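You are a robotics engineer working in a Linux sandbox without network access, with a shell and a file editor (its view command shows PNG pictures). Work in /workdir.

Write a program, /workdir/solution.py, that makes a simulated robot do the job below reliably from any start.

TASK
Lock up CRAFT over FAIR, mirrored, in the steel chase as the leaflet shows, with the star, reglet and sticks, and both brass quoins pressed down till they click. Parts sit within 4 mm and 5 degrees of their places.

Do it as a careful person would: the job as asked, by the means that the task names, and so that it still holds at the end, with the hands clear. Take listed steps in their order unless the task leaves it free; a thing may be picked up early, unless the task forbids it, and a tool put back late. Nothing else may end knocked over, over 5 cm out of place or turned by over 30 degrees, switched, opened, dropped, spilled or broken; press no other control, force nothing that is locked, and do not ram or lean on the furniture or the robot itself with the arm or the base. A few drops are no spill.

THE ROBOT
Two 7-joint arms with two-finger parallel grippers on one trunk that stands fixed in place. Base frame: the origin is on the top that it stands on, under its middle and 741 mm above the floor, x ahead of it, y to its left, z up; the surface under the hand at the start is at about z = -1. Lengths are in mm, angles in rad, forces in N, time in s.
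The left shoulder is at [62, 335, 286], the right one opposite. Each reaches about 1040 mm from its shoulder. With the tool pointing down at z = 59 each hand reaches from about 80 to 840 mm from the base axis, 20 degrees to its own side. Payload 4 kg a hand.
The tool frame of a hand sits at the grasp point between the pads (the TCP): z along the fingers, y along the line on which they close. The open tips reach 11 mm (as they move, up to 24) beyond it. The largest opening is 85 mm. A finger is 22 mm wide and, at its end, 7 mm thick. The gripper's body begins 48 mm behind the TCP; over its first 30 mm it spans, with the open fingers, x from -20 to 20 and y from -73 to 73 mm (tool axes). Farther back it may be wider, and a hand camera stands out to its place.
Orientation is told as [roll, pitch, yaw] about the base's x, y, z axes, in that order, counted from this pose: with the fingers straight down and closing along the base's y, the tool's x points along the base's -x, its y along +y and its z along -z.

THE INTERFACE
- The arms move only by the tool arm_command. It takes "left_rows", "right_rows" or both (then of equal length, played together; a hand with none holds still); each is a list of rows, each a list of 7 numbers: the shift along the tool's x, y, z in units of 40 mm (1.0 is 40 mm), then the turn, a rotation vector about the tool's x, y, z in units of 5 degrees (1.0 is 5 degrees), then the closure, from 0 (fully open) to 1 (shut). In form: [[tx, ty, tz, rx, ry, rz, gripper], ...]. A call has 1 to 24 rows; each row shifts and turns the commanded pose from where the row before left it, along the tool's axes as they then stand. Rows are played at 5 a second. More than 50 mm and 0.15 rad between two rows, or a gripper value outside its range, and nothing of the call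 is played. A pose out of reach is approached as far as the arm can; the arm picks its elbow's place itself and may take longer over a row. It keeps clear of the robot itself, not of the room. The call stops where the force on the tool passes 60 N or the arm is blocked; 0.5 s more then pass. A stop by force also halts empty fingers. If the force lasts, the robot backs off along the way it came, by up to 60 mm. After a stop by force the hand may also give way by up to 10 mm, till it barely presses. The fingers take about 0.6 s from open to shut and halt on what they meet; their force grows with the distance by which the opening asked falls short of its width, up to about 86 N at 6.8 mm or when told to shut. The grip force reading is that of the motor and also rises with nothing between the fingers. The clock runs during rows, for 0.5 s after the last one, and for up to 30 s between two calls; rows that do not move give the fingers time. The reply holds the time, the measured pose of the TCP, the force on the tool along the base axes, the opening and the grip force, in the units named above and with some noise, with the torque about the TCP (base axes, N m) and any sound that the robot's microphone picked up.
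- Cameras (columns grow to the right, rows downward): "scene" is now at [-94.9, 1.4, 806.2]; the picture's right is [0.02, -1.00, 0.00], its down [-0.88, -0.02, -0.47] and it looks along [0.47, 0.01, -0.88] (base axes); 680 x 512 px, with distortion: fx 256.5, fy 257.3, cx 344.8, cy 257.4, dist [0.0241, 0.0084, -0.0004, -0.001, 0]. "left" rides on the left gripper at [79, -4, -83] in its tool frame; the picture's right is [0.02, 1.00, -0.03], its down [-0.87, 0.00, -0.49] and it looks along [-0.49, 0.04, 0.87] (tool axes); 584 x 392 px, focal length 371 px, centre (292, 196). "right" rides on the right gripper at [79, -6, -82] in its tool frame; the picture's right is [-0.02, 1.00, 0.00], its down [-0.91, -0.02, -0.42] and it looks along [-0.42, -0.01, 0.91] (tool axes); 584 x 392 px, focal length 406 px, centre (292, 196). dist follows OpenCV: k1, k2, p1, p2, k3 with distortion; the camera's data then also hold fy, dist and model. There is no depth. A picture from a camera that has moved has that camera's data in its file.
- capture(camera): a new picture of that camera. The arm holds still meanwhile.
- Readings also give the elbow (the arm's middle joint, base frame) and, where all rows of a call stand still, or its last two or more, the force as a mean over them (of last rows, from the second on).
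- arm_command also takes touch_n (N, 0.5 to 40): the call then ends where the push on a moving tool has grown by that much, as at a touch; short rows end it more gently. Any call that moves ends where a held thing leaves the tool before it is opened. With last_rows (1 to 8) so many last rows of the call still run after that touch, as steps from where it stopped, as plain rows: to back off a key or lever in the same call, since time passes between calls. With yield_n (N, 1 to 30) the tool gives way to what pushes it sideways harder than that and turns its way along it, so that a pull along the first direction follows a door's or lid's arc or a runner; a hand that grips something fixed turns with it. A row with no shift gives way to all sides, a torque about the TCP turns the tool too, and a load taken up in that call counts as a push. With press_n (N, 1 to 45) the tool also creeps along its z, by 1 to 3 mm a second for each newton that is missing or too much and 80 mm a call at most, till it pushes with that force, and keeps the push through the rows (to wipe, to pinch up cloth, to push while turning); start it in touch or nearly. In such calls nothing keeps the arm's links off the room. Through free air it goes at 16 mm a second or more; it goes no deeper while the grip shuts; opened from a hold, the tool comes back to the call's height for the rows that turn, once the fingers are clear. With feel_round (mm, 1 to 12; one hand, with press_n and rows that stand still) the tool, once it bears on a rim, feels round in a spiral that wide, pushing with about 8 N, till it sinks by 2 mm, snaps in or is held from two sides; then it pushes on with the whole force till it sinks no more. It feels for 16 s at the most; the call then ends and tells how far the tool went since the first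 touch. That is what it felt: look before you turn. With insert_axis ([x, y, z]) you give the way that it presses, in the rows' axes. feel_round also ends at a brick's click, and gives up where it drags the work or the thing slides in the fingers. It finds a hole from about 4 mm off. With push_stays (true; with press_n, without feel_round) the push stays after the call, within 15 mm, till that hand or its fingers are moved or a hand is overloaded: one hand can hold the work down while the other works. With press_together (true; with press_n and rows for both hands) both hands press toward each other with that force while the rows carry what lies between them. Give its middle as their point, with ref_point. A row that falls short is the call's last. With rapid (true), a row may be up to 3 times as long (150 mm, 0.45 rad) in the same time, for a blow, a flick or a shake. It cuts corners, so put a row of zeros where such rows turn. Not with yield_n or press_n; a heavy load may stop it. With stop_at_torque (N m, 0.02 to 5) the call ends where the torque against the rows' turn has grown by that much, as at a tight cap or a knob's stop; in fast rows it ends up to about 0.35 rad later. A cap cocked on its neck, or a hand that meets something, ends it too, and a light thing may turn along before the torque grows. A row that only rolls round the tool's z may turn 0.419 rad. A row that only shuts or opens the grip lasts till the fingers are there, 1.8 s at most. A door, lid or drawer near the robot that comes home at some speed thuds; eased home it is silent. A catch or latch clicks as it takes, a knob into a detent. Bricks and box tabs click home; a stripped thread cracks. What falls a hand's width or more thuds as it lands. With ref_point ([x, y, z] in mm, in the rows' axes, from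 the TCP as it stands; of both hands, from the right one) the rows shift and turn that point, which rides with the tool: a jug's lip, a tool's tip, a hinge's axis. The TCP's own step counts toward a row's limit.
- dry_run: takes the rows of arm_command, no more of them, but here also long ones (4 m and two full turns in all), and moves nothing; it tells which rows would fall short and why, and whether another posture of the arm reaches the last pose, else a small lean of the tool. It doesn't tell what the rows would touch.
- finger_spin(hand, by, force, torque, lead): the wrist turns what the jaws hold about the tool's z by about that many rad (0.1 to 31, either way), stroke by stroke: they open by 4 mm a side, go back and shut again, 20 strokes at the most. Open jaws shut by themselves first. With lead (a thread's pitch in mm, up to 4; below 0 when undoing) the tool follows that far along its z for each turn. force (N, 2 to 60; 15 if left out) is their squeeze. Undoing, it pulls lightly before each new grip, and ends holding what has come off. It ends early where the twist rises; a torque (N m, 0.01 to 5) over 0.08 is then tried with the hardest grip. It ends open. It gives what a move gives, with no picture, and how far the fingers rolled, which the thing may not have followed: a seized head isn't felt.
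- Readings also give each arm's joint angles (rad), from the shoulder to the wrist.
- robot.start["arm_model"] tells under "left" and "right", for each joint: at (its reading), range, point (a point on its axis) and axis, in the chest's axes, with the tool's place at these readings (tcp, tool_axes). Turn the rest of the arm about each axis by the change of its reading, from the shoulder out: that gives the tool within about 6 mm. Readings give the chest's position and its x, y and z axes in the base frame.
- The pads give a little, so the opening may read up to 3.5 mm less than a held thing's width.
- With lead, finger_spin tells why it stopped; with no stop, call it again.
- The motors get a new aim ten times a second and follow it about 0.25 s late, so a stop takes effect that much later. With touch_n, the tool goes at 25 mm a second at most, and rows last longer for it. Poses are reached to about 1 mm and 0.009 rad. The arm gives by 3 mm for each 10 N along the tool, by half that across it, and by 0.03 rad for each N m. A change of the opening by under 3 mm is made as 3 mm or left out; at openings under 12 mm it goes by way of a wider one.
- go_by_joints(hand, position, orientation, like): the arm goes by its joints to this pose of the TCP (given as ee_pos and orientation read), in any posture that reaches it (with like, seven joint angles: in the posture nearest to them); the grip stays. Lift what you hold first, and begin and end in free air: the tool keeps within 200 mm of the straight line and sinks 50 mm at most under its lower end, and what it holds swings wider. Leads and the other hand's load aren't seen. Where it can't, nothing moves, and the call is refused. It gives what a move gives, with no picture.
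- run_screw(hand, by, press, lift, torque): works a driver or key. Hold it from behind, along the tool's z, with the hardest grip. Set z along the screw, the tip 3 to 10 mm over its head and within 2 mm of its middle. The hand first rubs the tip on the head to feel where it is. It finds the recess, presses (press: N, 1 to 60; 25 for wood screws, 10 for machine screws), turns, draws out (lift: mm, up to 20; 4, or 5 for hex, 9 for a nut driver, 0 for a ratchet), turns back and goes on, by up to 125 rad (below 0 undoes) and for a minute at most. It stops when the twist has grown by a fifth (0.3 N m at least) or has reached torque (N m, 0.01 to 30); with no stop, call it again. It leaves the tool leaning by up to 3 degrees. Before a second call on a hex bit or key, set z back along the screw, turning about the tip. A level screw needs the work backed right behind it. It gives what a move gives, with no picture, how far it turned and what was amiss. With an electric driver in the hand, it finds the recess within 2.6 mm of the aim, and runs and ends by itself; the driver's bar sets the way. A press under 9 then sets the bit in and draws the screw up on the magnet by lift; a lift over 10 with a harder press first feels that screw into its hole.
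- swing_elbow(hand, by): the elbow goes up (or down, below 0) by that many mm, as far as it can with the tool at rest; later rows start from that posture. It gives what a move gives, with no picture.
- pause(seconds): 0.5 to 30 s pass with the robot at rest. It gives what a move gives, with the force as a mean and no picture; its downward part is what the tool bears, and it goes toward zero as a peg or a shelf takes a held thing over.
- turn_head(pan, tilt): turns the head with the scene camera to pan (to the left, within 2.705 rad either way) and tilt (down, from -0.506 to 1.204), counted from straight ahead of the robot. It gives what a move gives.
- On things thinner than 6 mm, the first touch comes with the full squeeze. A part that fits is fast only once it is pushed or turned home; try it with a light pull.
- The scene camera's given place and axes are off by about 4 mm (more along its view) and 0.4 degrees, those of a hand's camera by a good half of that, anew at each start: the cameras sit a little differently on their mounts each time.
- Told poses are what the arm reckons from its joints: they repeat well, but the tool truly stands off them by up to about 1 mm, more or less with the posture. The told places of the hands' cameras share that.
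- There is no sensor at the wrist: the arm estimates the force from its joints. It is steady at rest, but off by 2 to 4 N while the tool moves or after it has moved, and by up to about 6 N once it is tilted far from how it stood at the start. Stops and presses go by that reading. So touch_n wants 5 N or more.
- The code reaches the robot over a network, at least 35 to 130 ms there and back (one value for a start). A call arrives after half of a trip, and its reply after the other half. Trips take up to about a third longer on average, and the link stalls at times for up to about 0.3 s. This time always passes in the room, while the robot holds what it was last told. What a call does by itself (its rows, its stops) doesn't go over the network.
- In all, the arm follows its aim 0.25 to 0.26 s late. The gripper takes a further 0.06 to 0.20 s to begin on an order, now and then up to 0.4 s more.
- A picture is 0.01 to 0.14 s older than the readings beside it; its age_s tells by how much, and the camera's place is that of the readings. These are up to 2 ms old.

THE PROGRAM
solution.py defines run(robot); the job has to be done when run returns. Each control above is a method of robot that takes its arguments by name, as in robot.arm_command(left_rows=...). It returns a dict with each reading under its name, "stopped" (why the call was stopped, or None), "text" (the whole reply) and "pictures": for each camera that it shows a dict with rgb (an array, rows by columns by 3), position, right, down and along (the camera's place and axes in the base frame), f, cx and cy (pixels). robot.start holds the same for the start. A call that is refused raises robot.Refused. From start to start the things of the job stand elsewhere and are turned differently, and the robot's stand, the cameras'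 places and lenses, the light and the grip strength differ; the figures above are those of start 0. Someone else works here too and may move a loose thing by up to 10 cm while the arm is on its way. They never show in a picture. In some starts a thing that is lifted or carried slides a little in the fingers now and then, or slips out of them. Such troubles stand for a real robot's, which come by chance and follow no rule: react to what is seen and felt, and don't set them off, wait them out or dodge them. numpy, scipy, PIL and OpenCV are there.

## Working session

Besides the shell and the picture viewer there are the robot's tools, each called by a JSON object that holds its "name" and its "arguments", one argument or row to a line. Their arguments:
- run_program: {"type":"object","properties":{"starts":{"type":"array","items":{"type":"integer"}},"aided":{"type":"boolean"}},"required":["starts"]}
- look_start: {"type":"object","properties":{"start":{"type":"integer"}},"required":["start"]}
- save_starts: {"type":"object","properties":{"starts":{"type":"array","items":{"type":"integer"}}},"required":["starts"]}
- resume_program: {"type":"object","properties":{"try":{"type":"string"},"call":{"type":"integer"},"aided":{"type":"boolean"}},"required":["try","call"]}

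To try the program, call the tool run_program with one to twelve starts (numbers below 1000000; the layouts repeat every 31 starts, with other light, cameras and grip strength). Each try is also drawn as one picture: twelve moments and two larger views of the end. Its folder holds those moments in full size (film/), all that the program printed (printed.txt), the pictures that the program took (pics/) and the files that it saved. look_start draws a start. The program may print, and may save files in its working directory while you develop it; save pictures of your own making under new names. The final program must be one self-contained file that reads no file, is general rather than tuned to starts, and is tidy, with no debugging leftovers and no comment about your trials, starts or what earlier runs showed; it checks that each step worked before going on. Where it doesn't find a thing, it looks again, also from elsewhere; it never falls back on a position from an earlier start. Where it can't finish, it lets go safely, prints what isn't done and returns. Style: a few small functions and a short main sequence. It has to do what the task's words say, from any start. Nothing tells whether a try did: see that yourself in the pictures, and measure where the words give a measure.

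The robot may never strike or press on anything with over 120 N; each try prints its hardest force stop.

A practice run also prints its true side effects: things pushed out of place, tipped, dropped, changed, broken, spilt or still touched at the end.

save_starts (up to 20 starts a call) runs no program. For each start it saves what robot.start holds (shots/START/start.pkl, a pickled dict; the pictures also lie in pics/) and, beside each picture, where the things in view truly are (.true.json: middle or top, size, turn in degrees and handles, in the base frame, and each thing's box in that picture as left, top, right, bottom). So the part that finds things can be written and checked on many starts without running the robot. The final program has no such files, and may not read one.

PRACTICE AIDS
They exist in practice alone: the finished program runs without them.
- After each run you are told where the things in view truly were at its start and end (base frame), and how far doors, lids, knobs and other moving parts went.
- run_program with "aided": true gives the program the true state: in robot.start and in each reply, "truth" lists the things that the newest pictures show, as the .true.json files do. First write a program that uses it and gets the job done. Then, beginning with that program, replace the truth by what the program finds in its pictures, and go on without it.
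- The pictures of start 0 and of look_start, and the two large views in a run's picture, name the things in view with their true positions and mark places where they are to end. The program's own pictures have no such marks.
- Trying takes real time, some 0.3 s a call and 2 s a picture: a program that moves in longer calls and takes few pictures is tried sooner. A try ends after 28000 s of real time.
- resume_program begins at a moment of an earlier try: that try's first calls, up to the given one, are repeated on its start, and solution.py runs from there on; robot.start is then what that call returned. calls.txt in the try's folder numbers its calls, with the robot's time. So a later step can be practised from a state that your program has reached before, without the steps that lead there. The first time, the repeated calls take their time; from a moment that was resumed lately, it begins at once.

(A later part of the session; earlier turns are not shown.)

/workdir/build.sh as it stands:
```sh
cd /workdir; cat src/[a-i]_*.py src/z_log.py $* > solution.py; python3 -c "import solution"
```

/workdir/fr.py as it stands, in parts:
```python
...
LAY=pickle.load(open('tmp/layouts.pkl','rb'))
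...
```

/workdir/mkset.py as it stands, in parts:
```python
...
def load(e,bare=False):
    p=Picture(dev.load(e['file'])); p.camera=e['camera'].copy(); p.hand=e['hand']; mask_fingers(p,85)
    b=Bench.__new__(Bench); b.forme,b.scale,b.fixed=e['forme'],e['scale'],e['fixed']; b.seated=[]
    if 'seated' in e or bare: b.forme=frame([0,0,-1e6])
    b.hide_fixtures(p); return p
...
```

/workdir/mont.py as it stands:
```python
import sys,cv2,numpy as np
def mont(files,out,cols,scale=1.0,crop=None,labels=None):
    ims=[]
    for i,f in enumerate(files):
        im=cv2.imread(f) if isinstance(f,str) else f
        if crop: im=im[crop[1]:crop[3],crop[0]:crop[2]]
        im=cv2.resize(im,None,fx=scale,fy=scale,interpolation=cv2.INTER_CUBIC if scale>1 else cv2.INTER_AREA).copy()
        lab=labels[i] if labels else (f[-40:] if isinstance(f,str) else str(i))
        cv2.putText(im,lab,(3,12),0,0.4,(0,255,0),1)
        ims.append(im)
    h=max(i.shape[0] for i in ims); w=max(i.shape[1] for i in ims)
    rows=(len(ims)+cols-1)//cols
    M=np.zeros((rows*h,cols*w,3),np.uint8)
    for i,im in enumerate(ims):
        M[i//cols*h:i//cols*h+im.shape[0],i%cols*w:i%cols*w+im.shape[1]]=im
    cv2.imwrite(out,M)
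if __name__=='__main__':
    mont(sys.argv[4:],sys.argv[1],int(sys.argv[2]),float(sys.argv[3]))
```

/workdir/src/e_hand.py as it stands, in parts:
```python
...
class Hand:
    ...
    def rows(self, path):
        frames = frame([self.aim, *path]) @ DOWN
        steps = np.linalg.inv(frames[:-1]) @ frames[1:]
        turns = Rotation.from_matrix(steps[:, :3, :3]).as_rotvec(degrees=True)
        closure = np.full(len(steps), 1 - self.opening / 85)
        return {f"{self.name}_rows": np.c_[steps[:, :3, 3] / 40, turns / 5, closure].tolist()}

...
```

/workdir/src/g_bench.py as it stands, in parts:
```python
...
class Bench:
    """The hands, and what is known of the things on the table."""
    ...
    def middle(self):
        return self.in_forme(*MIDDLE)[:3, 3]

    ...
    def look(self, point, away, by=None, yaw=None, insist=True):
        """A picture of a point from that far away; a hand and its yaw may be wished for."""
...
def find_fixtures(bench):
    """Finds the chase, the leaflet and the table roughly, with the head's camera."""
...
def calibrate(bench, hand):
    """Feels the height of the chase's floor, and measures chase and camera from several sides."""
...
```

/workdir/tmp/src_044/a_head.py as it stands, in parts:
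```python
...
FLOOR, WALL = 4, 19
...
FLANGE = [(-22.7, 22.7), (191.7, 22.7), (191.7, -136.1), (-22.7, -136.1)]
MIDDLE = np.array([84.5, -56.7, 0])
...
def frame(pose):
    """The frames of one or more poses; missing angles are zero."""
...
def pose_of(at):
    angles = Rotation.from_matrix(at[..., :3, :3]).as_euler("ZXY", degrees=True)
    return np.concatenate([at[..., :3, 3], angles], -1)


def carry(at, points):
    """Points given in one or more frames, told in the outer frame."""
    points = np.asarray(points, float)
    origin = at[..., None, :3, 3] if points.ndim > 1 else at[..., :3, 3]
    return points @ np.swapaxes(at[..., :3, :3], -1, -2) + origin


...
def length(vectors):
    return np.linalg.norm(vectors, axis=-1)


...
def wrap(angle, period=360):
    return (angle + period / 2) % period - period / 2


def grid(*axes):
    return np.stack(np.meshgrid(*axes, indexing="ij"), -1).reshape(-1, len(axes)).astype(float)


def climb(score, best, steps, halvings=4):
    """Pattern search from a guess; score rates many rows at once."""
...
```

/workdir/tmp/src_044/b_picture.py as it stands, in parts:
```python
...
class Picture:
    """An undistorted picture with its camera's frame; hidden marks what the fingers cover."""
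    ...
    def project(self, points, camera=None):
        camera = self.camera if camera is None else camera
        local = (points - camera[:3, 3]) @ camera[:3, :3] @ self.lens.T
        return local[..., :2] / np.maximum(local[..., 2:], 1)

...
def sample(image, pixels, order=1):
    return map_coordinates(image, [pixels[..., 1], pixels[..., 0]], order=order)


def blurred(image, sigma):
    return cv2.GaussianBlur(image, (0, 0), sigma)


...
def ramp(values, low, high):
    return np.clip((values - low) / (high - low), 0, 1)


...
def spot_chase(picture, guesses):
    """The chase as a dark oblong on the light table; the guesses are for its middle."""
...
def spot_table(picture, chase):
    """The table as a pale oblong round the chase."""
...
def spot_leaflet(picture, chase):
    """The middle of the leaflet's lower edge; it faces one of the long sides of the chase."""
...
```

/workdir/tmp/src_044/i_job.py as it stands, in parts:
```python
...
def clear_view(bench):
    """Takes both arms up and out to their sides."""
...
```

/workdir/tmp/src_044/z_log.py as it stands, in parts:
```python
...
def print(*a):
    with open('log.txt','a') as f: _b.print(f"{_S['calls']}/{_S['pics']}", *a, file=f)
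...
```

{"name": "run_program", "arguments": {
  "starts": [436,438,443,446,453,461]
}}

```text
start 436: the program ran to its end; ended at 980 s after 587 calls; force stops 0; side effects: none; picture: runs/045_start436/film.png
truly, at the start (base frame, mm): letter c type block middle [463.0, -8.0, 10.0], turned -123.0 degrees; letter r type block middle [476.0, -470.0, 10.0], turned -4.0 degrees; letter a type block middle [359.0, 45.0, 10.0], turned -134.0 degrees; letter f type block middle [211.0, -255.0, 10.0], turned -67.0 degrees; letter t type block middle [172.0, -448.0, 10.0], turned 162.0 degrees; letter f type block middle [524.0, -276.0, 10.0], turned 4.0 degrees; letter a type block middle [107.0, 214.0, 10.0], turned 22.0 degrees; letter r type block middle [399.0, -413.0, 10.0], turned 135.0 degrees; star type block middle [254.0, 71.0, 10.0], turned -172.0 degrees; thin red reglet middle [425.0, 179.0, 6.0], turned -172.0 degrees; short spacing stick middle [292.0, -437.0, 6.0], turned -128.0 degrees; long spacing stick middle [475.0, -166.0, 6.0], turned -96.0 degrees; short quoin middle [147.0, -148.0, 6.0], turned 168.0 degrees; long quoin middle [375.0, 240.0, 6.0], turned 93.0 degrees; letter s type block middle [468.0, -377.0, 9.0], turned -97.0 degrees; poster leaflet middle [639.0, -119.0, 132.0], turned -84.0 degrees
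truly, at the end (base frame, mm): letter c type block middle [385.0, -221.0, 14.0], turned -84.0 degrees; letter r type block middle [322.0, -143.0, 14.0], turned -84.0 degrees; letter a type block middle [378.0, -151.0, 14.0], turned -84.0 degrees; letter f type block middle [374.0, -119.0, 14.0], turned -84.0 degrees; letter t type block middle [371.0, -90.0, 14.0], turned -84.0 degrees; letter f type block middle [331.0, -228.0, 14.0], turned -84.0 degrees; letter a type block middle [328.0, -195.0, 14.0], turned -84.0 degrees; letter i type block middle [325.0, -169.0, 14.0], turned 96.0 degrees; letter r type block middle [382.0, -187.0, 14.0], turned -84.0 degrees; star type block middle [318.0, -103.0, 14.0], turned -174.0 degrees; thin red reglet middle [351.0, -159.0, 10.0], turned -84.0 degrees; short spacing stick middle [360.0, -248.0, 10.0], turned -174.0 degrees; long spacing stick middle [294.0, -173.0, 10.0], turned -84.0 degrees; short quoin middle [362.0, -265.0, 14.0], turned 96.0 degrees; long quoin middle [277.0, -167.0, 14.0], turned -84.0 degrees; letter s type block middle [468.0, -377.0, 9.0], turned -97.0 degrees
The forme is locked up: both quoins have clicked.

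start 438: the program ran to its end; ended at 975 s after 581 calls; force stops 0; side effects: none; picture: runs/045_start438/film.png
truly, at the start (base frame, mm): letter c type block middle [701.0, -9.0, 5.0], turned -49.0 degrees; letter r type block middle [982.0, -43.0, 5.0], turned 88.0 degrees; letter a type block middle [84.0, -167.0, 5.0], turned 116.0 degrees; letter f type block middle [717.0, -257.0, 5.0], turned -141.0 degrees; letter t type block middle [159.0, -154.0, 5.0], turned -136.0 degrees; letter f type block middle [304.0, 139.0, 5.0], turned 176.0 degrees; letter a type block middle [198.0, 217.0, 5.0], turned 3.0 degrees; letter i type block middle [709.0, 41.0, 5.0], turned 103.0 degrees; letter r type block middle [364.0, 136.0, 5.0], turned 139.0 degrees; star type block middle [219.0, -15.0, 5.0], turned 73.0 degrees; thin red reglet middle [792.0, -236.0, 2.0], turned 86.0 degrees; short spacing stick middle [149.0, 72.0, 2.0], turned 35.0 degrees; long spacing stick middle [519.0, -184.0, 2.0], turned 3.0 degrees; short quoin middle [892.0, -69.0, 2.0], turned -81.0 degrees; long quoin middle [779.0, 98.0, 2.0], turned 29.0 degrees; poster leaflet middle [456.0, -334.0, 125.0], turned 172.0 degrees
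truly, at the end (base frame, mm): letter c type block middle [457.0, -83.0, 9.0], turned 174.0 degrees; letter r type block middle [536.0, -42.0, 9.0], turned 174.0 degrees; letter a type block middle [489.0, -37.0, 9.0], turned 174.0 degrees; letter f type block middle [547.0, -92.0, 9.0], turned 174.0 degrees; letter t type block middle [573.0, -95.0, 9.0], turned 174.0 degrees; letter f type block middle [461.0, -34.0, 9.0], turned 174.0 degrees; letter a type block middle [518.0, -89.0, 9.0], turned 174.0 degrees; letter i type block middle [513.0, -40.0, 9.0], turned 174.0 degrees; letter r type block middle [487.0, -86.0, 9.0], turned 174.0 degrees; star type block middle [571.0, -46.0, 9.0], turned -6.0 degrees; thin red reglet middle [517.0, -64.0, 6.0], turned -6.0 degrees; short spacing stick middle [438.0, -56.0, 6.0], turned 84.0 degrees; long spacing stick middle [515.0, -13.0, 6.0], turned -6.0 degrees; short quoin middle [423.0, -54.0, 9.0], turned 174.0 degrees; long quoin middle [523.0, 1.0, 9.0], turned -6.0 degrees; poster leaflet middle [456.0, -334.0, 125.0], turned 172.0 degrees
The forme is locked up: both quoins have clicked.

start 443: the program ran to its end; ended at 1003 s after 617 calls; force stops 0; side effects: none; picture: runs/045_start443/film.png
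truly, at the start (base frame, mm): letter c type block middle [368.0, 189.0, 9.0], turned -52.0 degrees; letter r type block middle [322.0, 142.0, 9.0], turned 104.0 degrees; letter a type block middle [141.0, -118.0, 9.0], turned -69.0 degrees; letter f type block middle [253.0, -346.0, 9.0], turned -61.0 degrees; letter t type block middle [331.0, 345.0, 9.0], turned -81.0 degrees; letter f type block middle [209.0, 389.0, 9.0], turned 54.0 degrees; letter a type block middle [265.0, -205.0, 9.0], turned -82.0 degrees; letter i type block middle [462.0, -166.0, 9.0], turned 151.0 degrees; letter r type block middle [144.0, -360.0, 9.0], turned -119.0 degrees; star type block middle [458.0, 136.0, 9.0], turned 122.0 degrees; thin red reglet middle [227.0, 236.0, 5.0], turned -126.0 degrees; short spacing stick middle [189.0, -209.0, 5.0], turned -73.0 degrees; long spacing stick middle [470.0, -27.0, 5.0], turned 74.0 degrees; short quoin middle [510.0, -354.0, 5.0], turned -28.0 degrees; long quoin middle [447.0, 427.0, 5.0], turned -157.0 degrees; letter s type block middle [370.0, -254.0, 20.0], turned -65.0 degrees
truly, at the end (base frame, mm): letter c type block middle [366.0, -68.0, 13.0], turned -94.0 degrees; letter r type block middle [368.0, -39.0, 13.0], turned -94.0 degrees; letter a type block middle [320.0, -37.0, 13.0], turned -94.0 degrees; letter f type block middle [318.0, -66.0, 13.0], turned -94.0 degrees; letter t type block middle [375.0, 47.0, 13.0], turned -94.0 degrees; letter f type block middle [373.0, 21.0, 13.0], turned -94.0 degrees; letter a type block middle [371.0, -7.0, 13.0], turned -94.0 degrees; letter i type block middle [322.0, -14.0, 13.0], turned -94.0 degrees; letter r type block middle [324.0, 9.0, 13.0], turned -94.0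 degrees; star type block middle [326.0, 44.0, 13.0], turned 176.0 degrees; thin red reglet middle [346.0, -10.0, 9.0], turned -94.0 degrees; short spacing stick middle [339.0, -88.0, 9.0], turned -4.0 degrees; long spacing stick middle [295.0, -12.0, 9.0], turned 85.0 degrees; short quoin middle [338.0, -103.0, 12.0], turned -94.0 degrees; long quoin middle [281.0, -5.0, 12.0], turned 85.0 degrees; letter s type block middle [370.0, -254.0, 20.0], turned -65.0 degrees
The forme is locked up: both quoins have clicked.

start 446: the program ran to its end; ended at 1405 s after 801 calls; force stops 0; side effects: none; picture: runs/045_start446/film.png
truly, at the start (base frame, mm): letter c type block middle [422.0, 114.0, 6.0], turned -94.0 degrees; letter r type block middle [254.0, 296.0, 6.0], turned 45.0 degrees; letter a type block middle [335.0, 289.0, 6.0], turned -140.0 degrees; letter f type block middle [305.0, 162.0, 6.0], turned 94.0 degrees; letter t type block middle [361.0, -261.0, 6.0], turned 14.0 degrees; letter f type block middle [360.0, -404.0, 6.0], turned -94.0 degrees; letter a type block middle [294.0, -234.0, 6.0], turned 160.0 degrees; letter i type block middle [73.0, -65.0, 6.0], turned 167.0 degrees; letter r type block middle [462.0, -411.0, 6.0], turned 73.0 degrees; star type block middle [161.0, -319.0, 6.0], turned 176.0 degrees; thin red reglet middle [384.0, -34.0, 2.0], turned -96.0 degrees; short spacing stick middle [474.0, 196.0, 2.0], turned -1.0 degrees; long spacing stick middle [314.0, 450.0, 2.0], turned -161.0 degrees; short quoin middle [109.0, -184.0, 2.0], turned 76.0 degrees; long quoin middle [209.0, -382.0, 2.0], turned 11.0 degrees; poster leaflet middle [546.0, -80.0, 134.0], turned -97.0 degrees
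truly, at the end (base frame, mm): letter c type block middle [280.0, -116.0, 10.0], turned -97.0 degrees; letter r type block middle [239.0, -33.0, 10.0], turned -97.0 degrees; letter a type block middle [233.0, -81.0, 10.0], turned -97.0 degrees; letter f type block middle [292.0, -21.0, 10.0], turned -97.0 degrees; letter t type block middle [295.0, 6.0, 10.0], turned -97.0 degrees; letter f type block middle [229.0, -112.0, 10.0], turned -97.0 degrees; letter a type block middle [288.0, -52.0, 10.0], turned -97.0 degrees; letter i type block middle [236.0, -56.0, 10.0], turned 83.0 degrees; letter r type block middle [284.0, -85.0, 10.0], turned -97.0 degrees; star type block middle [243.0, 5.0, 10.0], turned -97.0 degrees; thin red reglet middle [262.0, -53.0, 6.0], turned -97.0 degrees; short spacing stick middle [252.0, -136.0, 6.0], turned -7.0 degrees; long spacing stick middle [208.0, -55.0, 6.0], turned 83.0 degrees; short quoin middle [250.0, -151.0, 10.0], turned 83.0 degrees; long quoin middle [193.0, -45.0, 10.0], turned 83.0 degrees; letter s type block middle [340.0, -336.0, 17.0], turned -94.0 degrees
A step has failed: the R has left the fingers.
A step has failed: the C is not between the fingers.
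A step has failed: the star has left the fingers.
A step has failed: the long quoin has left the fingers.
A step has failed: the long quoin has left the fingers.
The forme is locked up: both quoins have clicked.

start 453: the program ran to its end; ended at 50 s after 18 calls; force stops 0; side effects: none; picture: runs/045_start453/film.png
truly, at the start (base frame, mm): letter c type block middle [312.0, -413.0, 7.0], turned -152.0 degrees; letter r type block middle [388.0, 190.0, 7.0], turned -105.0 degrees; letter a type block middle [255.0, 397.0, 7.0], turned -172.0 degrees; letter f type block middle [257.0, -193.0, 7.0], turned 5.0 degrees; letter t type block middle [359.0, -204.0, 7.0], turned 126.0 degrees; letter f type block middle [494.0, -330.0, 7.0], turned -40.0 degrees; letter a type block middle [176.0, 419.0, 7.0], turned -85.0 degrees; letter i type block middle [500.0, -440.0, 7.0], turned 63.0 degrees; letter r type block middle [437.0, 381.0, 7.0], turned -136.0 degrees; star type block middle [307.0, 211.0, 7.0], turned -87.0 degrees; thin red reglet middle [272.0, 331.0, 3.0], turned 173.0 degrees; short spacing stick middle [281.0, -301.0, 3.0], turned 70.0 degrees; long spacing stick middle [428.0, -49.0, 3.0], turned -96.0 degrees; short quoin middle [167.0, -162.0, 3.0], turned -18.0 degrees; long quoin middle [102.0, 124.0, 3.0], turned 131.0 degrees; letter s type block middle [472.0, -239.0, 17.0], turned -123.0 degrees
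truly, at the end (base frame, mm): letter c type block middle [312.0, -413.0, 7.0], turned -152.0 degrees; letter r type block middle [388.0, 190.0, 7.0], turned -105.0 degrees; letter a type block middle [255.0, 397.0, 7.0], turned -172.0 degrees; letter f type block middle [257.0, -193.0, 7.0], turned 5.0 degrees; letter t type block middle [359.0, -204.0, 7.0], turned 126.0 degrees; letter f type block middle [494.0, -330.0, 7.0], turned -40.0 degrees; letter a type block middle [176.0, 419.0, 7.0], turned -85.0 degrees; letter i type block middle [500.0, -440.0, 7.0], turned 63.0 degrees; letter r type block middle [437.0, 381.0, 7.0], turned -136.0 degrees; star type block middle [307.0, 211.0, 7.0], turned -87.0 degrees; thin red reglet middle [272.0, 331.0, 3.0], turned 173.0 degrees; short spacing stick middle [281.0, -301.0, 3.0], turned 70.0 degrees; long spacing stick middle [428.0, -49.0, 3.0], turned -96.0 degrees; short quoin middle [167.0, -162.0, 3.0], turned -18.0 degrees; long quoin middle [102.0, 124.0, 3.0], turned 131.0 degrees; letter o type block middle [403.0, 324.0, 7.0], turned -43.0 degrees
A step has failed: the chase, the leaflet and the table are not all seen.
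A step has failed: the chase, the leaflet and the table are not all seen.
A step has failed: the chase, the leaflet and the table are not all seen.
A step has failed: the chase, the leaflet and the table are not all seen.
A step has failed: the chase, the leaflet and the table are not all seen.
A step has failed: the chase, the leaflet and the table are not all seen.
A step has failed: the chase, the leaflet and the table are not all seen.
A step has failed: the chase, the leaflet and the table are not all seen.
A step has failed: the chase, the leaflet and the table are not all seen.
A step has failed: the chase, the leaflet and the table are not all seen.
Not done, since the chase, the leaflet and the table are not all seen. Not in place: T, F, A, R, C, reglet, star, R, I, A, F, short stick, long stick, short quoin, long quoin.

start 461: the program ran to its end; ended at 1021 s after 634 calls; force stops 0; side effects: none; picture: runs/045_start461/film.png
truly, at the start (base frame, mm): letter c type block middle [403.0, 190.0, 11.0], turned 174.0 degrees; letter r type block middle [193.0, -75.0, 11.0], turned -61.0 degrees; letter a type block middle [524.0, 454.0, 11.0], turned 51.0 degrees; letter f type block middle [538.0, -349.0, 11.0], turned -138.0 degrees; letter t type block middle [494.0, 146.0, 11.0], turned 171.0 degrees; letter a type block middle [144.0, 67.0, 11.0], turned 89.0 degrees; letter i type block middle [241.0, -189.0, 11.0], turned -7.0 degrees; letter r type block middle [109.0, -2.0, 11.0], turned 7.0 degrees; star type block middle [379.0, -290.0, 11.0], turned 2.0 degrees; thin red reglet middle [173.0, 293.0, 7.0], turned -132.0 degrees; short spacing stick middle [202.0, -348.0, 7.0], turned -140.0 degrees; long spacing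 stick middle [453.0, 23.0, 7.0], turned -89.0 degrees; short quoin middle [433.0, -148.0, 7.0], turned -180.0 degrees; long quoin middle [441.0, 361.0, 7.0], turned -59.0 degrees; poster leaflet middle [632.0, 39.0, 128.0], turned -90.0 degrees; steel chase middle [338.0, 36.0, 9.0], turned -90.0 degrees
truly, at the end (base frame, mm): letter c type block middle [374.0, -8.0, 14.0], turned -91.0 degrees; letter r type block middle [374.0, 21.0, 14.0], turned -91.0 degrees; letter a type block middle [327.0, 20.0, 14.0], turned -91.0 degrees; letter f type block middle [326.0, -8.0, 14.0], turned -91.0 degrees; letter t type block middle [375.0, 107.0, 14.0], turned -91.0 degrees; letter f type block middle [375.0, 81.0, 14.0], turned -91.0 degrees; letter a type block middle [375.0, 53.0, 14.0], turned -91.0 degrees; letter i type block middle [327.0, 43.0, 14.0], turned -91.0 degrees; letter r type block middle [327.0, 66.0, 14.0], turned -91.0 degrees; star type block middle [328.0, 100.0, 14.0], turned -1.0 degrees; thin red reglet middle [351.0, 49.0, 11.0], turned 89.0 degrees; short spacing stick middle [349.0, -29.0, 11.0], turned 180.0 degrees; long spacing stick middle [300.0, 43.0, 11.0], turned -91.0 degrees; short quoin middle [349.0, -43.0, 14.0], turned -90.0 degrees; long quoin middle [286.0, 49.0, 14.0], turned 89.0 degrees; letter o type block middle [406.0, 289.0, 11.0], turned -52.0 degrees
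A step has failed: the reglet is not between the fingers.
A step has failed: the short quoin does not go in.
The forme is locked up: both quoins have clicked.
```

```bash
cd /workdir && ls runs/045_start453/pics; cat src/b_picture.py src/c_edges.py; cat t_scene.py | head -50; cat dev.py
```

```text
000_left.json
000_left.png
000_right.json
000_right.png
000_scene.json
000_scene.png
011_scene.json
011_scene.png
012_scene.json
012_scene.png
013_scene.json
013_scene.png
014_scene.json
014_scene.png
015_scene.json
015_scene.png
016_scene.json
016_scene.png
017_scene.json
017_scene.png
018_scene.json
018_scene.png
019_scene.json
019_scene.png
020_scene.json
020_scene.png
# ---------------------------------------------------------------- pictures

class Picture:
    """An undistorted picture with its camera's frame; hidden marks what the fingers cover."""

    def __init__(self, data):
        self.lens = np.array([[data["f"], 0, data["cx"]],
                              [0, data.get("fy", data["f"]), data["cy"]], [0, 0, 1]], float)
        self.rgb = np.asarray(data["rgb"], np.float32)
        if "dist" in data:
            self.rgb = cv2.undistort(self.rgb, self.lens, np.array(data["dist"], float))
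        self.camera = np.eye(4)
        self.camera[:3] = np.transpose([data[k] for k in ("right", "down", "along", "position")])
        self.grey = np.log(self.rgb.mean(2) + 20)
        self.hidden = np.zeros(self.grey.shape, np.uint8)

    def project(self, points, camera=None):
        camera = self.camera if camera is None else camera
        local = (points - camera[:3, 3]) @ camera[:3, :3] @ self.lens.T
        return local[..., :2] / np.maximum(local[..., 2:], 1)

    def ground(self, pixels, z):
        """Where the rays through the pixels meet the height z."""
        rays = np.insert(pixels, 2, 1, -1) @ np.linalg.inv(self.lens).T @ self.camera[:3, :3].T
        return self.camera[:3, 3] + rays * (z - self.camera[2, 3]) / np.minimum(rays[..., 2:], -.01)

    def per_mm(self):
        return self.lens[0, 0] / self.camera[2, 3]

    def shows(self, points):
        return sample(1 - self.hidden, self.project(points), 0) > 0

    def paint(self, image, points, value=1, border=1):
        """Fills the outline of the points in an image of this picture's size."""
        depth = (points - self.camera[:3, 3]) @ self.camera[:3, 2:3] - 30
        ahead = depth[:, 0] > 0
        share = depth[ahead] / (depth[ahead] - depth[~ahead, None])
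        crossings = points[ahead] + share * (points[~ahead, None] - points[ahead])
        points = np.vstack([points[ahead], *crossings])
        if len(points):
            hull = cv2.convexHull(np.int32(self.project(points).round()))
            cv2.fillConvexPoly(image, hull, value)
            cv2.polylines(image, [hull], True, value, border)


def sample(image, pixels, order=1):
    return map_coordinates(image, [pixels[..., 1], pixels[..., 0]], order=order)


def blurred(image, sigma):
    return cv2.GaussianBlur(image, (0, 0), sigma)


def filtered(image, operation, span):
    return cv2.morphologyEx(image, operation, np.ones((int(span) | 1,) * 2))


def ramp(values, low, high):
    return np.clip((values - low) / (high - low), 0, 1)


# ---------------------------------------------------------------- seeing the chase and the leaflet

def match_pattern(picture, grey, points, darkness, guesses):
    """The [x, y, z, yaw, scale] at which a pattern of light and dark fits best, and how well."""
    grey, pattern = blurred(grey, 1.2), (darkness.mean() - darkness) / darkness.std()

    def score(rows):
        pixels = picture.project(carry(frame(rows[:, :4]), points * rows[:, 4, None, None]))
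        seen = sample(grey, np.clip(pixels, 0, np.array(grey.shape[::-1]) - 1))
        return (seen * pattern).mean(1) / (seen.std(1) + .05)

    return max((climb(score, guess, (8, 8, 0, 4, .03))
                for guess in guesses[np.argsort(-score(guesses))[:8]]), key=lambda found: found[1])


def spot_chase(picture, guesses):
    """The chase as a dark oblong on the light table; the guesses are for its middle."""
    for spacing in (14, 3.5):
        points = grid(np.arange(-126, 127, spacing), np.arange(-98, 99, spacing), [FLOOR])
        dark = (np.abs(points[:, :2]) < (109, 81)).all(1).astype(float)
        guesses, score = match_pattern(picture, picture.grey, points, dark, np.atleast_2d(guesses))
    return guesses, score


def spot_table(picture, chase):
    """The table as a pale oblong round the chase."""
    points = grid(range(-800, 801, 10), range(-500, 501, 10), [0])
    beyond = (np.abs(points[:, :2]) - TABLE_TOP / 2).max(1)
    near, blue = np.abs(beyond) < 25, np.log(picture.rgb[..., 2] + 20)
    guesses = np.r_[chase[:4], 1] + grid((-20, 0, 20), (-20, 0, 20), [0], (-4, 0, 4), [0])
    return match_pattern(picture, blue - blurred(blue, 8), points[near], np.sign(beyond[near]),
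                         guesses)


def spot_leaflet(picture, chase):
    """The middle of the leaflet's lower edge; it faces one of the long sides of the chase."""
    flat = grid(np.arange(-246, 247, 12), np.arange(4, 341, 12), [0])
    dark = sum(shade * ramp(np.array([w, h]) / 2 - np.abs(flat[:, :2] - (x, y)), -6, 6).prod(1)
               for x, y, w, h, shade in PRINT)
    guesses = [[*carry(frame([*chase[:3], yaw]), [x, y, 0]), yaw + turn, .93]
               for yaw in (chase[3], chase[3] + 180)
               for x, y, turn in grid(range(-140, 141, 20), range(110, 291, 20), range(-24, 25, 8))]
    detail = picture.grey - blurred(picture.grey, 8)
    evened = .3 * detail / (np.sqrt(blurred(detail ** 2, 8)) + .05)
    return match_pattern(picture, evened, carry(frame([0, 0, 0, 0, SHEET_SLOPE]), flat), dark,
                         np.array(guesses))


def find_edges(picture, camera, edges, reach):
    """For short edges in space: which are seen, a pixel on each as seen, and their normals."""
    along = np.linspace(.15, .85, 9)[:, None]
    pixels = picture.project(edges[:, :1] + along * (edges[:, 1:] - edges[:, :1]), camera)
    normals = (pixels[:, -1] - pixels[:, 0])[:, ::-1] * (-1, 1)
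    normals /= length(normals)[:, None] + 1e-9
    offsets = np.arange(-reach - 1, reach + 1.01, .125)
    across = pixels[:, :, None] + offsets[:, None] * normals[:, None, None]
    profile = sample(blurred(picture.rgb.mean(2), .7), across).mean(1)
    contrast = np.abs(profile[:, 16:] - profile[:, :-16]) / (profile.mean(1, keepdims=True) + 20)
    seen = (contrast.max(1) > .06) & sample(1 - picture.hidden, across, 0).all((1, 2))
    found = pixels[:, 4] + offsets[contrast.argmax(1) + 8, None] * normals
    return seen, found[seen], normals[seen]


def chase_edges(eye):
    """Pieces of those edges of the chase that stand out alone as seen from the eye."""
    edges = []
    for outline, z, usable in ((WELL, WALL, lambda slant: not 0 < slant < .25),
                               (WELL, FLOOR, lambda slant: slant > .45),
                               (RIM, WALL, lambda slant: slant > .55 or slant < -.25),
                               (FLANGE, FLOOR, lambda slant: 0 < slant < .4)):
        corners = np.c_[outline, np.full(len(outline), z)]
        for a, b in zip(corners, np.roll(corners, -1, 0)):
            inward = np.cross(b - a, [0, 0, 1]) / length(b - a)
            if usable((eye - a) @ inward / (eye[2] - z)):
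                points = np.linspace(a, b, int(length(b - a) / 13) + 1)
                edges += zip(points[:-1], points[1:])
    return np.array(edges)


def fit_chase(pictures, guess, spread, reaches):
    """Fits the forme's [x, y, yaw, scale] and the six errors of the camera's mount to the edges
    in the pictures. Gives these, and the number and the share of the seen edges that agree."""
    def in_view(values, picture, edges):
        at = frame([values[0], values[1], 0, values[2]])
        return picture.camera @ frame(values[4:]), carry(at, edges * values[3])

    def errors(change):
        misses = []
        for picture, model, (seen, pixels, normals) in zip(pictures, models, found):
            camera, middles = in_view(guess + change * spread, picture, model[seen].mean(1))
            misses.append(((picture.project(middles, camera) - pixels) * normals).sum(1))
        return np.concatenate(misses)

    to_forme = np.linalg.inv(frame([guess[0], guess[1], 0, guess[2]]))
    models = [chase_edges(carry(to_forme, p.camera[:3, 3]) / guess[3]) for p in pictures]
    change = np.zeros(len(guess))
    for reach in reaches:
        found = [find_edges(p, *in_view(guess + change * spread, p, model), reach)
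                 for p, model in zip(pictures, models)]
        change = least_squares(lambda c: np.r_[errors(c), np.tile(c / 10, 50)], change,
                               loss="cauchy", f_scale=reach / 5).x
    agree = np.abs(errors(change)) < 1
    return guess + change * spread, agree.sum(), agree.sum() / (len(agree) + 5)


def measure_chase(pictures, rough, spread):
    """The best fit from guesses around a rough [x, y, z, yaw, scale] of the chase's middle."""
    corner, steps = carry(frame(rough[:4]), -MIDDLE * rough[4])[:2], range(-10, 11, 5)
    guesses = [np.r_[corner + offset, rough[3:], np.zeros(6)] for offset in grid(steps, steps)]
    return max((fit_chase(pictures, guess, spread, (10, 7, 4, 3, 2, 2)) for guess in guesses),
               key=lambda found: found[1])


exec(open('src/a_head.py').read()+open('src/b_picture.py').read())
import dev,time
for s in range(40):
    t0=time.time()
    p=Picture(dev.start(s)['pictures']['scene'])
    c,v=spot_chase(p,grid(range(150,701,25),range(-400,401,25),[-4],range(0,180,15),[1.06]),14)
    c,v=spot_chase(p,c,3.5)
    l,w=spot_leaflet(p,c)
    T={t['name']:t for t in dev.truth(s)}; o=''
    if 'poster leaflet' in T:
        t=T['poster leaflet']; k=t['size'][0]/447; f=carry(frame([*t['centre'],t['yaw']]),[0,-101*k,0]); o+=f" leaf err {(l[:2]-f[:2]).round()} {wrap(l[3]-t['yaw']):.0f} {l[4]-k:.3f}"
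    if 'steel chase' in T:
        t=T['steel chase']; o+=f" chase err {(c[:2]-t['centre'][:2]).round()} {wrap(c[3]-t['yaw'],180):.0f}"
    print(s,c[[0,1,3]].round(),round(c[4]-T['long spacing stick']['size'][0]/156.8,2),round(v,2),round(w,2),o)
print(time.time()-t0)
import numpy as np, cv2, json, pickle, glob
from mont import mont
def load(path):
    path=path.replace('.png','').replace('.json','')
    d=json.load(open(path+'.json')); d={k:(np.array(v) if isinstance(v,list) else v) for k,v in d.items()}
    d['rgb']=cv2.imread(path+'.png')[:,:,::-1].copy(); return d
def proj(p,X):
    X=np.asarray(X,float)-p['position']; z=X@p['along']; x=X@p['right']/z; y=X@p['down']/z
    if 'dist' in p:
        k1,k2,p1,p2,k3=p['dist']; r=x*x+y*y; k=1+k1*r+k2*r*r+k3*r**3
        x,y=x*k+2*p1*x*y+p2*(r+2*x*x),y*k+p1*(r+2*y*y)+2*p2*x*y
    return np.stack([p['f']*x+p['cx'],p.get('fy',p['f'])*y+p['cy']],-1)
def top(p,c,size,res,z,yaw=0):
    "x up, y left"
    h,w=int(size[0]/res),int(size[1]/res)
    i,j=np.mgrid[:h,:w]; a=-(i-(h-1)/2)*res; b=-(j-(w-1)/2)*res
    cs,sn=np.cos(yaw),np.sin(yaw)
    X=np.stack([c[0]+cs*a-sn*b,c[1]+sn*a+cs*b,np.full(a.shape,z)],-1)
    uv=proj(p,X).astype(np.float32)
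    return cv2.remap(p['rgb'],uv[...,0],uv[...,1],cv2.INTER_CUBIC)
def start(s): return pickle.load(open(f'/workdir/shots/{s}/start.pkl','rb'))
def truth(s):
    out=[]
    for c in('scene','left','right'):
        for t in json.load(open(f'/workdir/shots/{s}/pics/000_{c}.true.json'))['things']:
            if not any(o['name']==t['name'] and o['centre']==t['centre'] for o in out): out.append(t)
    return out
def plane(p,o,a,b,ra,rb,res,gain=1,step=20):
    A=np.arange(ra[0],ra[1],res); B=np.arange(rb[1],rb[0],-res)
    X=np.array(o)+A[None,:,None]*np.array(a)+B[:,None,None]*np.array(b)
    uv=proj(p,X).astype(np.float32); im=cv2.remap(p['rgb'],uv[...,0],uv[...,1],cv2.INTER_CUBIC)
    im=np.clip(im*float(gain),0,255).astype(np.uint8)[:,:,::-1].copy(); ov=im.copy()
    for k in range(-1000,1001,step):
        c=int(round((k-ra[0])/res)); r=int(round((rb[1]-k)/res))
        cv2.line(ov,(c,0),(c,9999),(255,255,0)); cv2.line(ov,(0,r),(9999,r),(255,255,0))
    im=cv2.addWeighted(im,.75,ov,.25,0)
    for k in range(-1000,1001,step*2):
        c=int(round((k-ra[0])/res)); r=int(round((rb[1]-k)/res))
        cv2.putText(im,str(k),(c-8,10),0,.35,(255,0,255)); cv2.putText(im,str(k),(0,r+3),0,.35,(255,0,255))
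    return im
```

View /workdir/runs/045_start453/film.png

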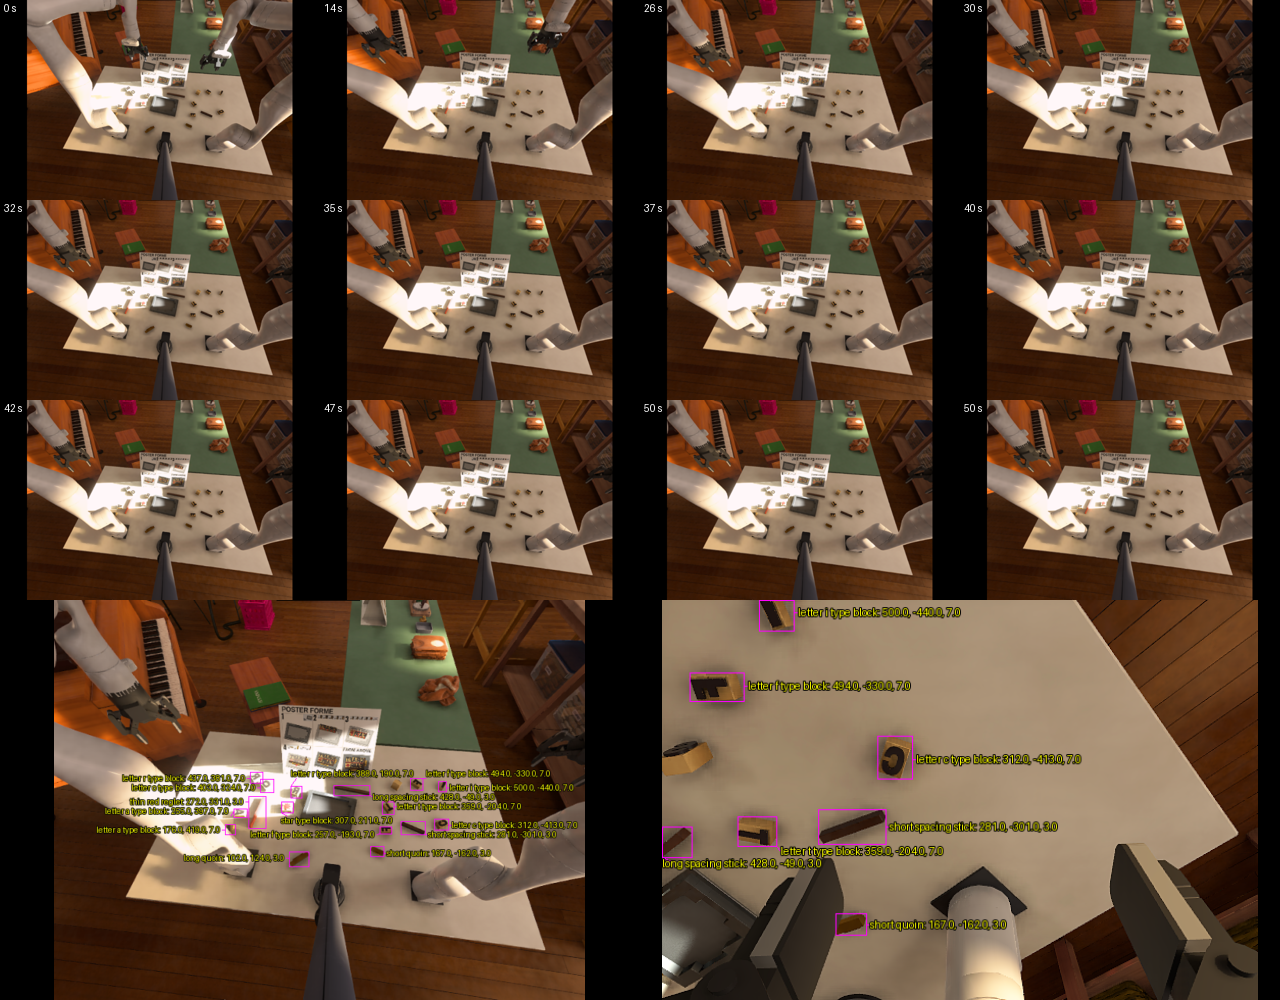

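```bash
cd /workdir && cat > t60.py <<'E'
from fr import *
p=Picture(dev.load('runs/045_start453/pics/011_scene.png'))
L=LAY[453%31]; print('true', carry(L['forme'],MIDDLE*L['k']), pose_of(L['forme'])[3], L['k'])
c,v=spot_chase(p, grid(range(150, 701, 25), range(-400, 401, 25), [-4], range(0, 180, 15), [1.06])); print(c,v)
print(spot_leaflet(p,c), spot_table(p,c))
c,v=spot_chase(p, np.r_[carry(L['forme'],MIDDLE*L['k']), pose_of(L['forme'])[3], L['k']]); print(c,v)
print(spot_leaflet(p,c), spot_table(p,c))
cv2.imwrite('/tmp/m.png',cv2.resize(p.rgb[100:420,120:560,::-1],None,fx=2.5,fy=2.5,interpolation=cv2.INTER_CUBIC))
E
python3 t60.py; cat rl.py | head -30; ls shots | wc -l; ls runs | wc -l
```

```text
true [319.  37.   0.] -96.24999999999997 1.0027153174289105
[306.   -12.    -4.   176.75   0.71] 0.6249952073458471
(array([ 432.  , -269.87,   -4.  ,  181.5 ,    0.99]), np.float64(0.273067755539321)) (array([349.5 , -25.  ,  -4.  , 184.  ,   0.93]), np.float64(0.23674492248802925))
[296.5   46.     0.   -91.     1.11] 0.4230003889628581
(array([498.82,  69.83,   0.  , -86.5 ,   0.89]), np.float64(0.5411108638773241)) (array([310.  ,  15.5 ,   0.  , -88.75,   1.  ]), np.float64(0.667753167918125))
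import glob, pickle, os, sys, time
import dev
from mont import mont
for _f in sorted(glob.glob('/workdir/src/[a-i]_*.py')): exec(compile(open(_f).read(),_f,'exec'))
np.set_printoptions(suppress=True, precision=2, linewidth=200)
def mask_fingers(picture,gap):
    y, z = gap / 2, -tip(gap)
    pad = [(y, z), (y + 7, z), (y + 14, z + 7), (y + 14, z + 45), (y, z + 45)]
    links = [(y, z + 40), (y + 34, z + 38), (70, 62), (10, 62)]
    for side, (outline, half) in itertools.product((-1, 1), ((pad, 11), (links, 17))):
        corners = [(x, side * y, z) for y, z in outline for x in (-half, half)]
        picture.paint(picture.hidden, carry(picture.hand, corners), border=7)
def rundir(r): return glob.glob(f'/workdir/runs/*{r}')[-1] if '/' not in r else r
def files(run): return [f for f in sorted(glob.glob(run+'/pics/*.png'),key=lambda f:int(os.path.basename(f).split('_')[0])) if 'scene' not in f and '/000_' not in f]
def getpic(run,n):
    """picture number n (1-based as in the log) and a bench as it was then"""
    run=rundir(run); m=pickle.load(open(run+'/meta.pkl','rb'))[n-1]; f=files(run)[n-1]
    p=Picture(dev.load(f)); p.camera=m['camera']; p.hand=m['hand']; p.file=f; p.meta=m; mask_fingers(p,m['gap'])
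    b=Bench.__new__(Bench); b.forme,b.scale,b.fixed=m['forme'],m['scale'],m['fixed']; b.loose=[Part(*q) for q in m['loose']]; b.hands=[]; b.done=PLACES[:len(m.get('seated',[]))]; b.sought=(); b.top=solid(b.in_forme(*MIDDLE),(-675,-400,-999),(675,400,999),0); b.scene=Picture(dev.load(sorted(glob.glob(run+'/pics/*scene.png'))[-1]))
    return p,b
def draw(p,parts,img=None,z=2):
    img=cv2.resize(np.uint8(np.clip(p.rgb,0,255)),None,fx=z,fy=z,interpolation=cv2.INTER_CUBIC) if img is None else img
    for q in parts:
        at=frame(q.pose)*[q.scale,q.scale,q.scale,1]; _,pieces,face=shape(q.kind)
        P=lambda x:np.int32(((p.project(carry(at,x))+.5)*z-.5)*16)
        for pc in pieces: cv2.polylines(img,[cv2.convexHull(P(pc))],True,(0,255,0) if q.sure else (0,160,255),1,cv2.LINE_AA,4)
        for l in face[1:]: cv2.polylines(img,[P(x) for x in l],True,(0,255,255),1,cv2.LINE_AA,4)
        u=np.int32(p.project(q.pose[:3])*z); cv2.putText(img,f'{q.kind} {q.score:.0f}',(int(u[0])+20,int(u[1])-30),0,.55,(255,0,255),2)
    return img
def sheet(imgs,cols,out='/tmp/m.png'):
180
123[ WARN:0@5.306] global loadsave.cpp:1063 imwrite_ Unsupported depth image for selected encoder is fallbacked to CV_8U.
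```

View /tmp/m.png

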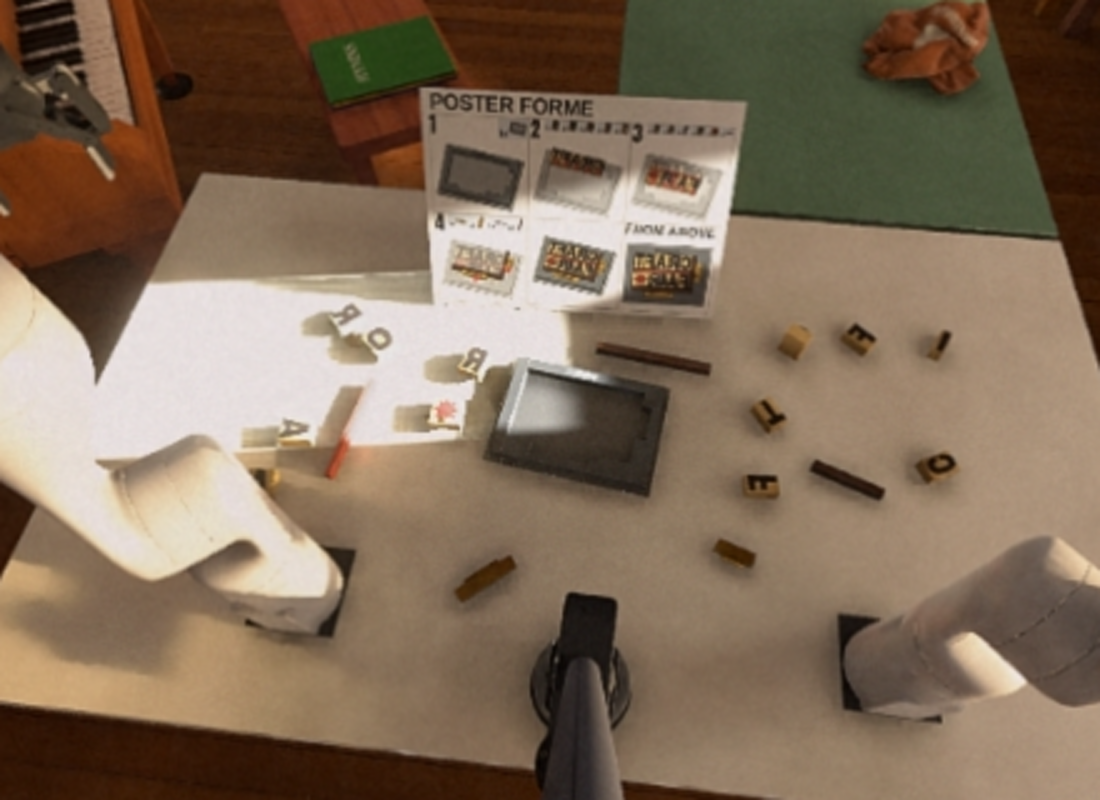

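```bash
cd /workdir && cat > t61.py <<'E'
import os; os.environ['OPENBLAS_NUM_THREADS']='1'
from fr import *
from multiprocessing import Pool
def spot2(picture, guesses):
    grey, corners = blurred(picture.grey, 1), np.array(FLANGE) - MIDDLE[:2]
    ends = np.roll(corners, -1, 0)
    outline = np.insert(np.linspace(corners, ends, 14)[1:-1], 2, FLOOR, -1)
    outward = np.sign(np.cross([0, 0, 1], np.insert(ends - corners, 2, 0, -1)))

    def score(rows):
        points = outline + np.multiply.outer([(-reach, -reach / 3), (reach, reach / 3)], outward[None])
        pixels = picture.project(carry(frame(rows[:, :4]), points.reshape(-1, 3) * rows[:, 4, None, None]))
        inner, outer = np.split(sample(grey, pixels), 2, 1)
        seen = np.prod(np.split(sample(1 - picture.hidden, pixels, 0), 2, 1), 0)
        return (seen * np.tanh((outer - inner) * G)).mean(1) - ramp(np.abs(rows[:, 4] - 1.06), .1, .5)

    for reach in (21, 6):
        guesses = np.array([climb(score, guess, (8, 8, 0, 4, .03))[0] for guess in guesses[np.argsort(-score(guesses))[:8]]])
    return guesses[score(guesses).argmax()], score(guesses).max()
G=2
GS=grid(range(150, 701, 25), range(-400, 401, 25), [-4], range(0, 180, 15), [1.06])
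def one(a):
    f,s=a; p=Picture(dev.load(f)); L=LAY[s%31]; m=carry(L['forme'],MIDDLE*L['k']); out=[]
    for fn in (spot_chase,spot2):
        c,v=fn(p,GS); out.append((length(c[:2]-m[:2]),wrap(c[3]-pose_of(L['forme'])[3],180),c[4]-L['k'],v))
    l,w=spot_leaflet(p,c); t,u=spot_table(p,c)
    far=GS[(length(GS[:,:2]-m[:2])>110)]; c2,v2=spot2(p,far)
    return f,s,np.array(out),w,u,(v2 if length(c2[:2]-m[:2])>40 else 0)
if __name__=='__main__':
    fs={}
    for d in sorted(glob.glob('runs/*')):
        q=sorted(glob.glob(d+'/pics/*scene.png'))
        if len(q)>1 and int(os.path.basename(q[1])[:3])<30: fs[int(d.split('start')[-1])]=q[1]
    jobs=[(f,s) for s,f in fs.items()]; n=len(jobs)
    jobs+=[(f'shots/{s}/pics/000_scene.png',int(s)) for s in os.listdir('shots')]
    with Pool(2) as pool: R=pool.map(one,jobs)
    pickle.dump((R,n),open('tmp/r61.pkl','wb'))
    for name,part in (('runs',R[:n]),('shots',R[n:])):
        A=np.array([r[2] for r in part]); print(name,len(part))
        for k in (0,1): print('  pct 50/95/100',np.percentile(np.abs(A[:,k,:3]),[50,95,100],axis=0).T.round(2).tolist(),'fit',np.percentile(A[:,k,3],[0,5,50]).round(2))
        print('  leaf',np.percentile([r[3] for r in part],[0,5,50]),'table',np.percentile([r[4] for r in part],[0,5,50]),'false',np.percentile([r[5] for r in part],[50,95,100]))
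        for r in part:
            if r[2][:,0].max()>22 or np.abs(r[2][:,1]).max()>5: print('  ',r[0],r[2].round(2).tolist(),round(r[3],2),round(r[4],2))
E
time python3 t61.py
```

```text
runs 95
  pct 50/95/100 [[7.57, 16.6, 50.7], [0.25, 1.32, 87.0], [0.02, 0.04, 0.29]] fit [0.56 0.67 0.79]
  pct 50/95/100 [[7.11, 16.7, 36.47], [0.25, 1.07, 88.25], [0.01, 0.02, 0.02]] fit [0.36 0.52 0.69]
  leaf [0.27 0.44 0.52] table [0.28 0.45 0.67] false [0.32 0.4  0.46]
   runs/044_start440/pics/012_scene.png [[23.26, 0.0, -0.03, 0.85], [24.25, 0.0, -0.0, 0.82]] 0.53 0.62
   runs/045_start453/pics/011_scene.png [[50.7, -87.0, -0.29, 0.62], [36.47, 88.25, -0.01, 0.42]] 0.27 0.28
shots 180
  pct 50/95/100 [[7.41, 18.12, 434.19], [0.25, 1.0, 11.25], [0.02, 0.04, 0.19]] fit [0.58 0.72 0.81]
  pct 50/95/100 [[7.09, 17.63, 21.08], [0.25, 0.75, 1.75], [0.01, 0.02, 0.03]] fit [0.38 0.59 0.71]
  leaf [0.35 0.36 0.45] table [0.28 0.49 0.64] false [0.32 0.42 0.5 ]
   shots/1024/pics/000_scene.png [[434.19, 11.25, -0.19, 0.68], [5.52, 0.25, 0.02, 0.66]] 0.38 0.61
real	7m27.072s
user	13m36.281s
sys	0m43.895s
```

```bash
cd /workdir && cat > t62.py <<'E'
from t61 import *
import t61
p=Picture(dev.load('runs/045_start453/pics/011_scene.png'))
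L=LAY[453%31]; tr=np.r_[carry(L['forme'],MIDDLE*L['k'])[:2],-4, pose_of(L['forme'])[3], L['k']]
img=cv2.resize(np.uint8(p.rgb),None,fx=6,fy=6,interpolation=cv2.INTER_CUBIC)
def dr(c,col):
    q=p.project(carry(frame(c[:4]),np.insert(np.array(FLANGE)-MIDDLE[:2],2,4,1)*c[4])); cv2.polylines(img,[np.int32((q+.5)*6)],True,col,1)
dr(tr,(0,255,0))
for t61.G in (2,4,8):
    a=spot2(p,tr[None]); b=spot2(p,GS); print(t61.G,a,b)
dr(a[0],(255,0,0)); dr(b[0],(0,0,255))
cv2.imwrite('/tmp/m.png',img[1300:1950,1700:2500,::-1])
E
python3 t62.py
```

```text
2 (array([303.  ,  45.5 ,  -4.  , -95.  ,   1.05]), np.float64(0.40067933794731897)) (array([339.  ,   6.5 ,  -4.  , 172.  ,   0.99]), np.float64(0.415798342784304))
4 (array([303.5 ,  45.5 ,  -4.  , -94.75,   1.05]), np.float64(0.5970854086335748)) (array([339.  ,   6.  ,  -4.  , 171.5 ,   0.99]), np.float64(0.6007370047688406))
8 (array([306.  ,  45.  ,  -4.  , -92.5 ,   1.04]), np.float64(0.7810018407180905)) (array([306.  ,  45.  ,  -4.  ,  87.5 ,   1.04]), np.float64(0.7810294165586432))
```

View /tmp/m.png

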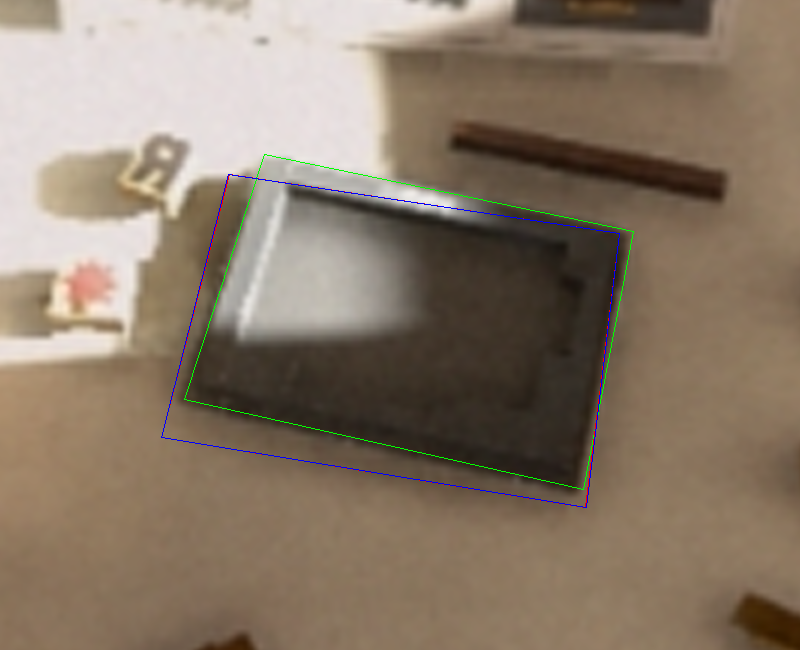

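```bash
cd /workdir && cat > tmp/z_c.py <<'E'
_sc=spot_chase
def spot_chase(p,g):
    if len(g)>5000: return np.array([319,37,-4,-96.2,1.0]),.9
    return _sc(p,g)
def _run(robot):
    bench = Bench(robot)
    clear_view(bench)
    find_fixtures(bench)
    for hand in bench.hands:
        try: calibrate(bench,hand)
        except Trouble as t: print(t)
    for i in range(8):
        bench.whim=i%5+1
        pt=bench.dice.uniform((250,-150,300),(500,150,300)); bench.look(pt,400); print(pt,[h.aim for h in bench.hands])
    for i in range(2): bench.look(bench.middle(),480,bench.hands[i])
E
sh build.sh tmp/z_c.py
```

```text
(no output)
```

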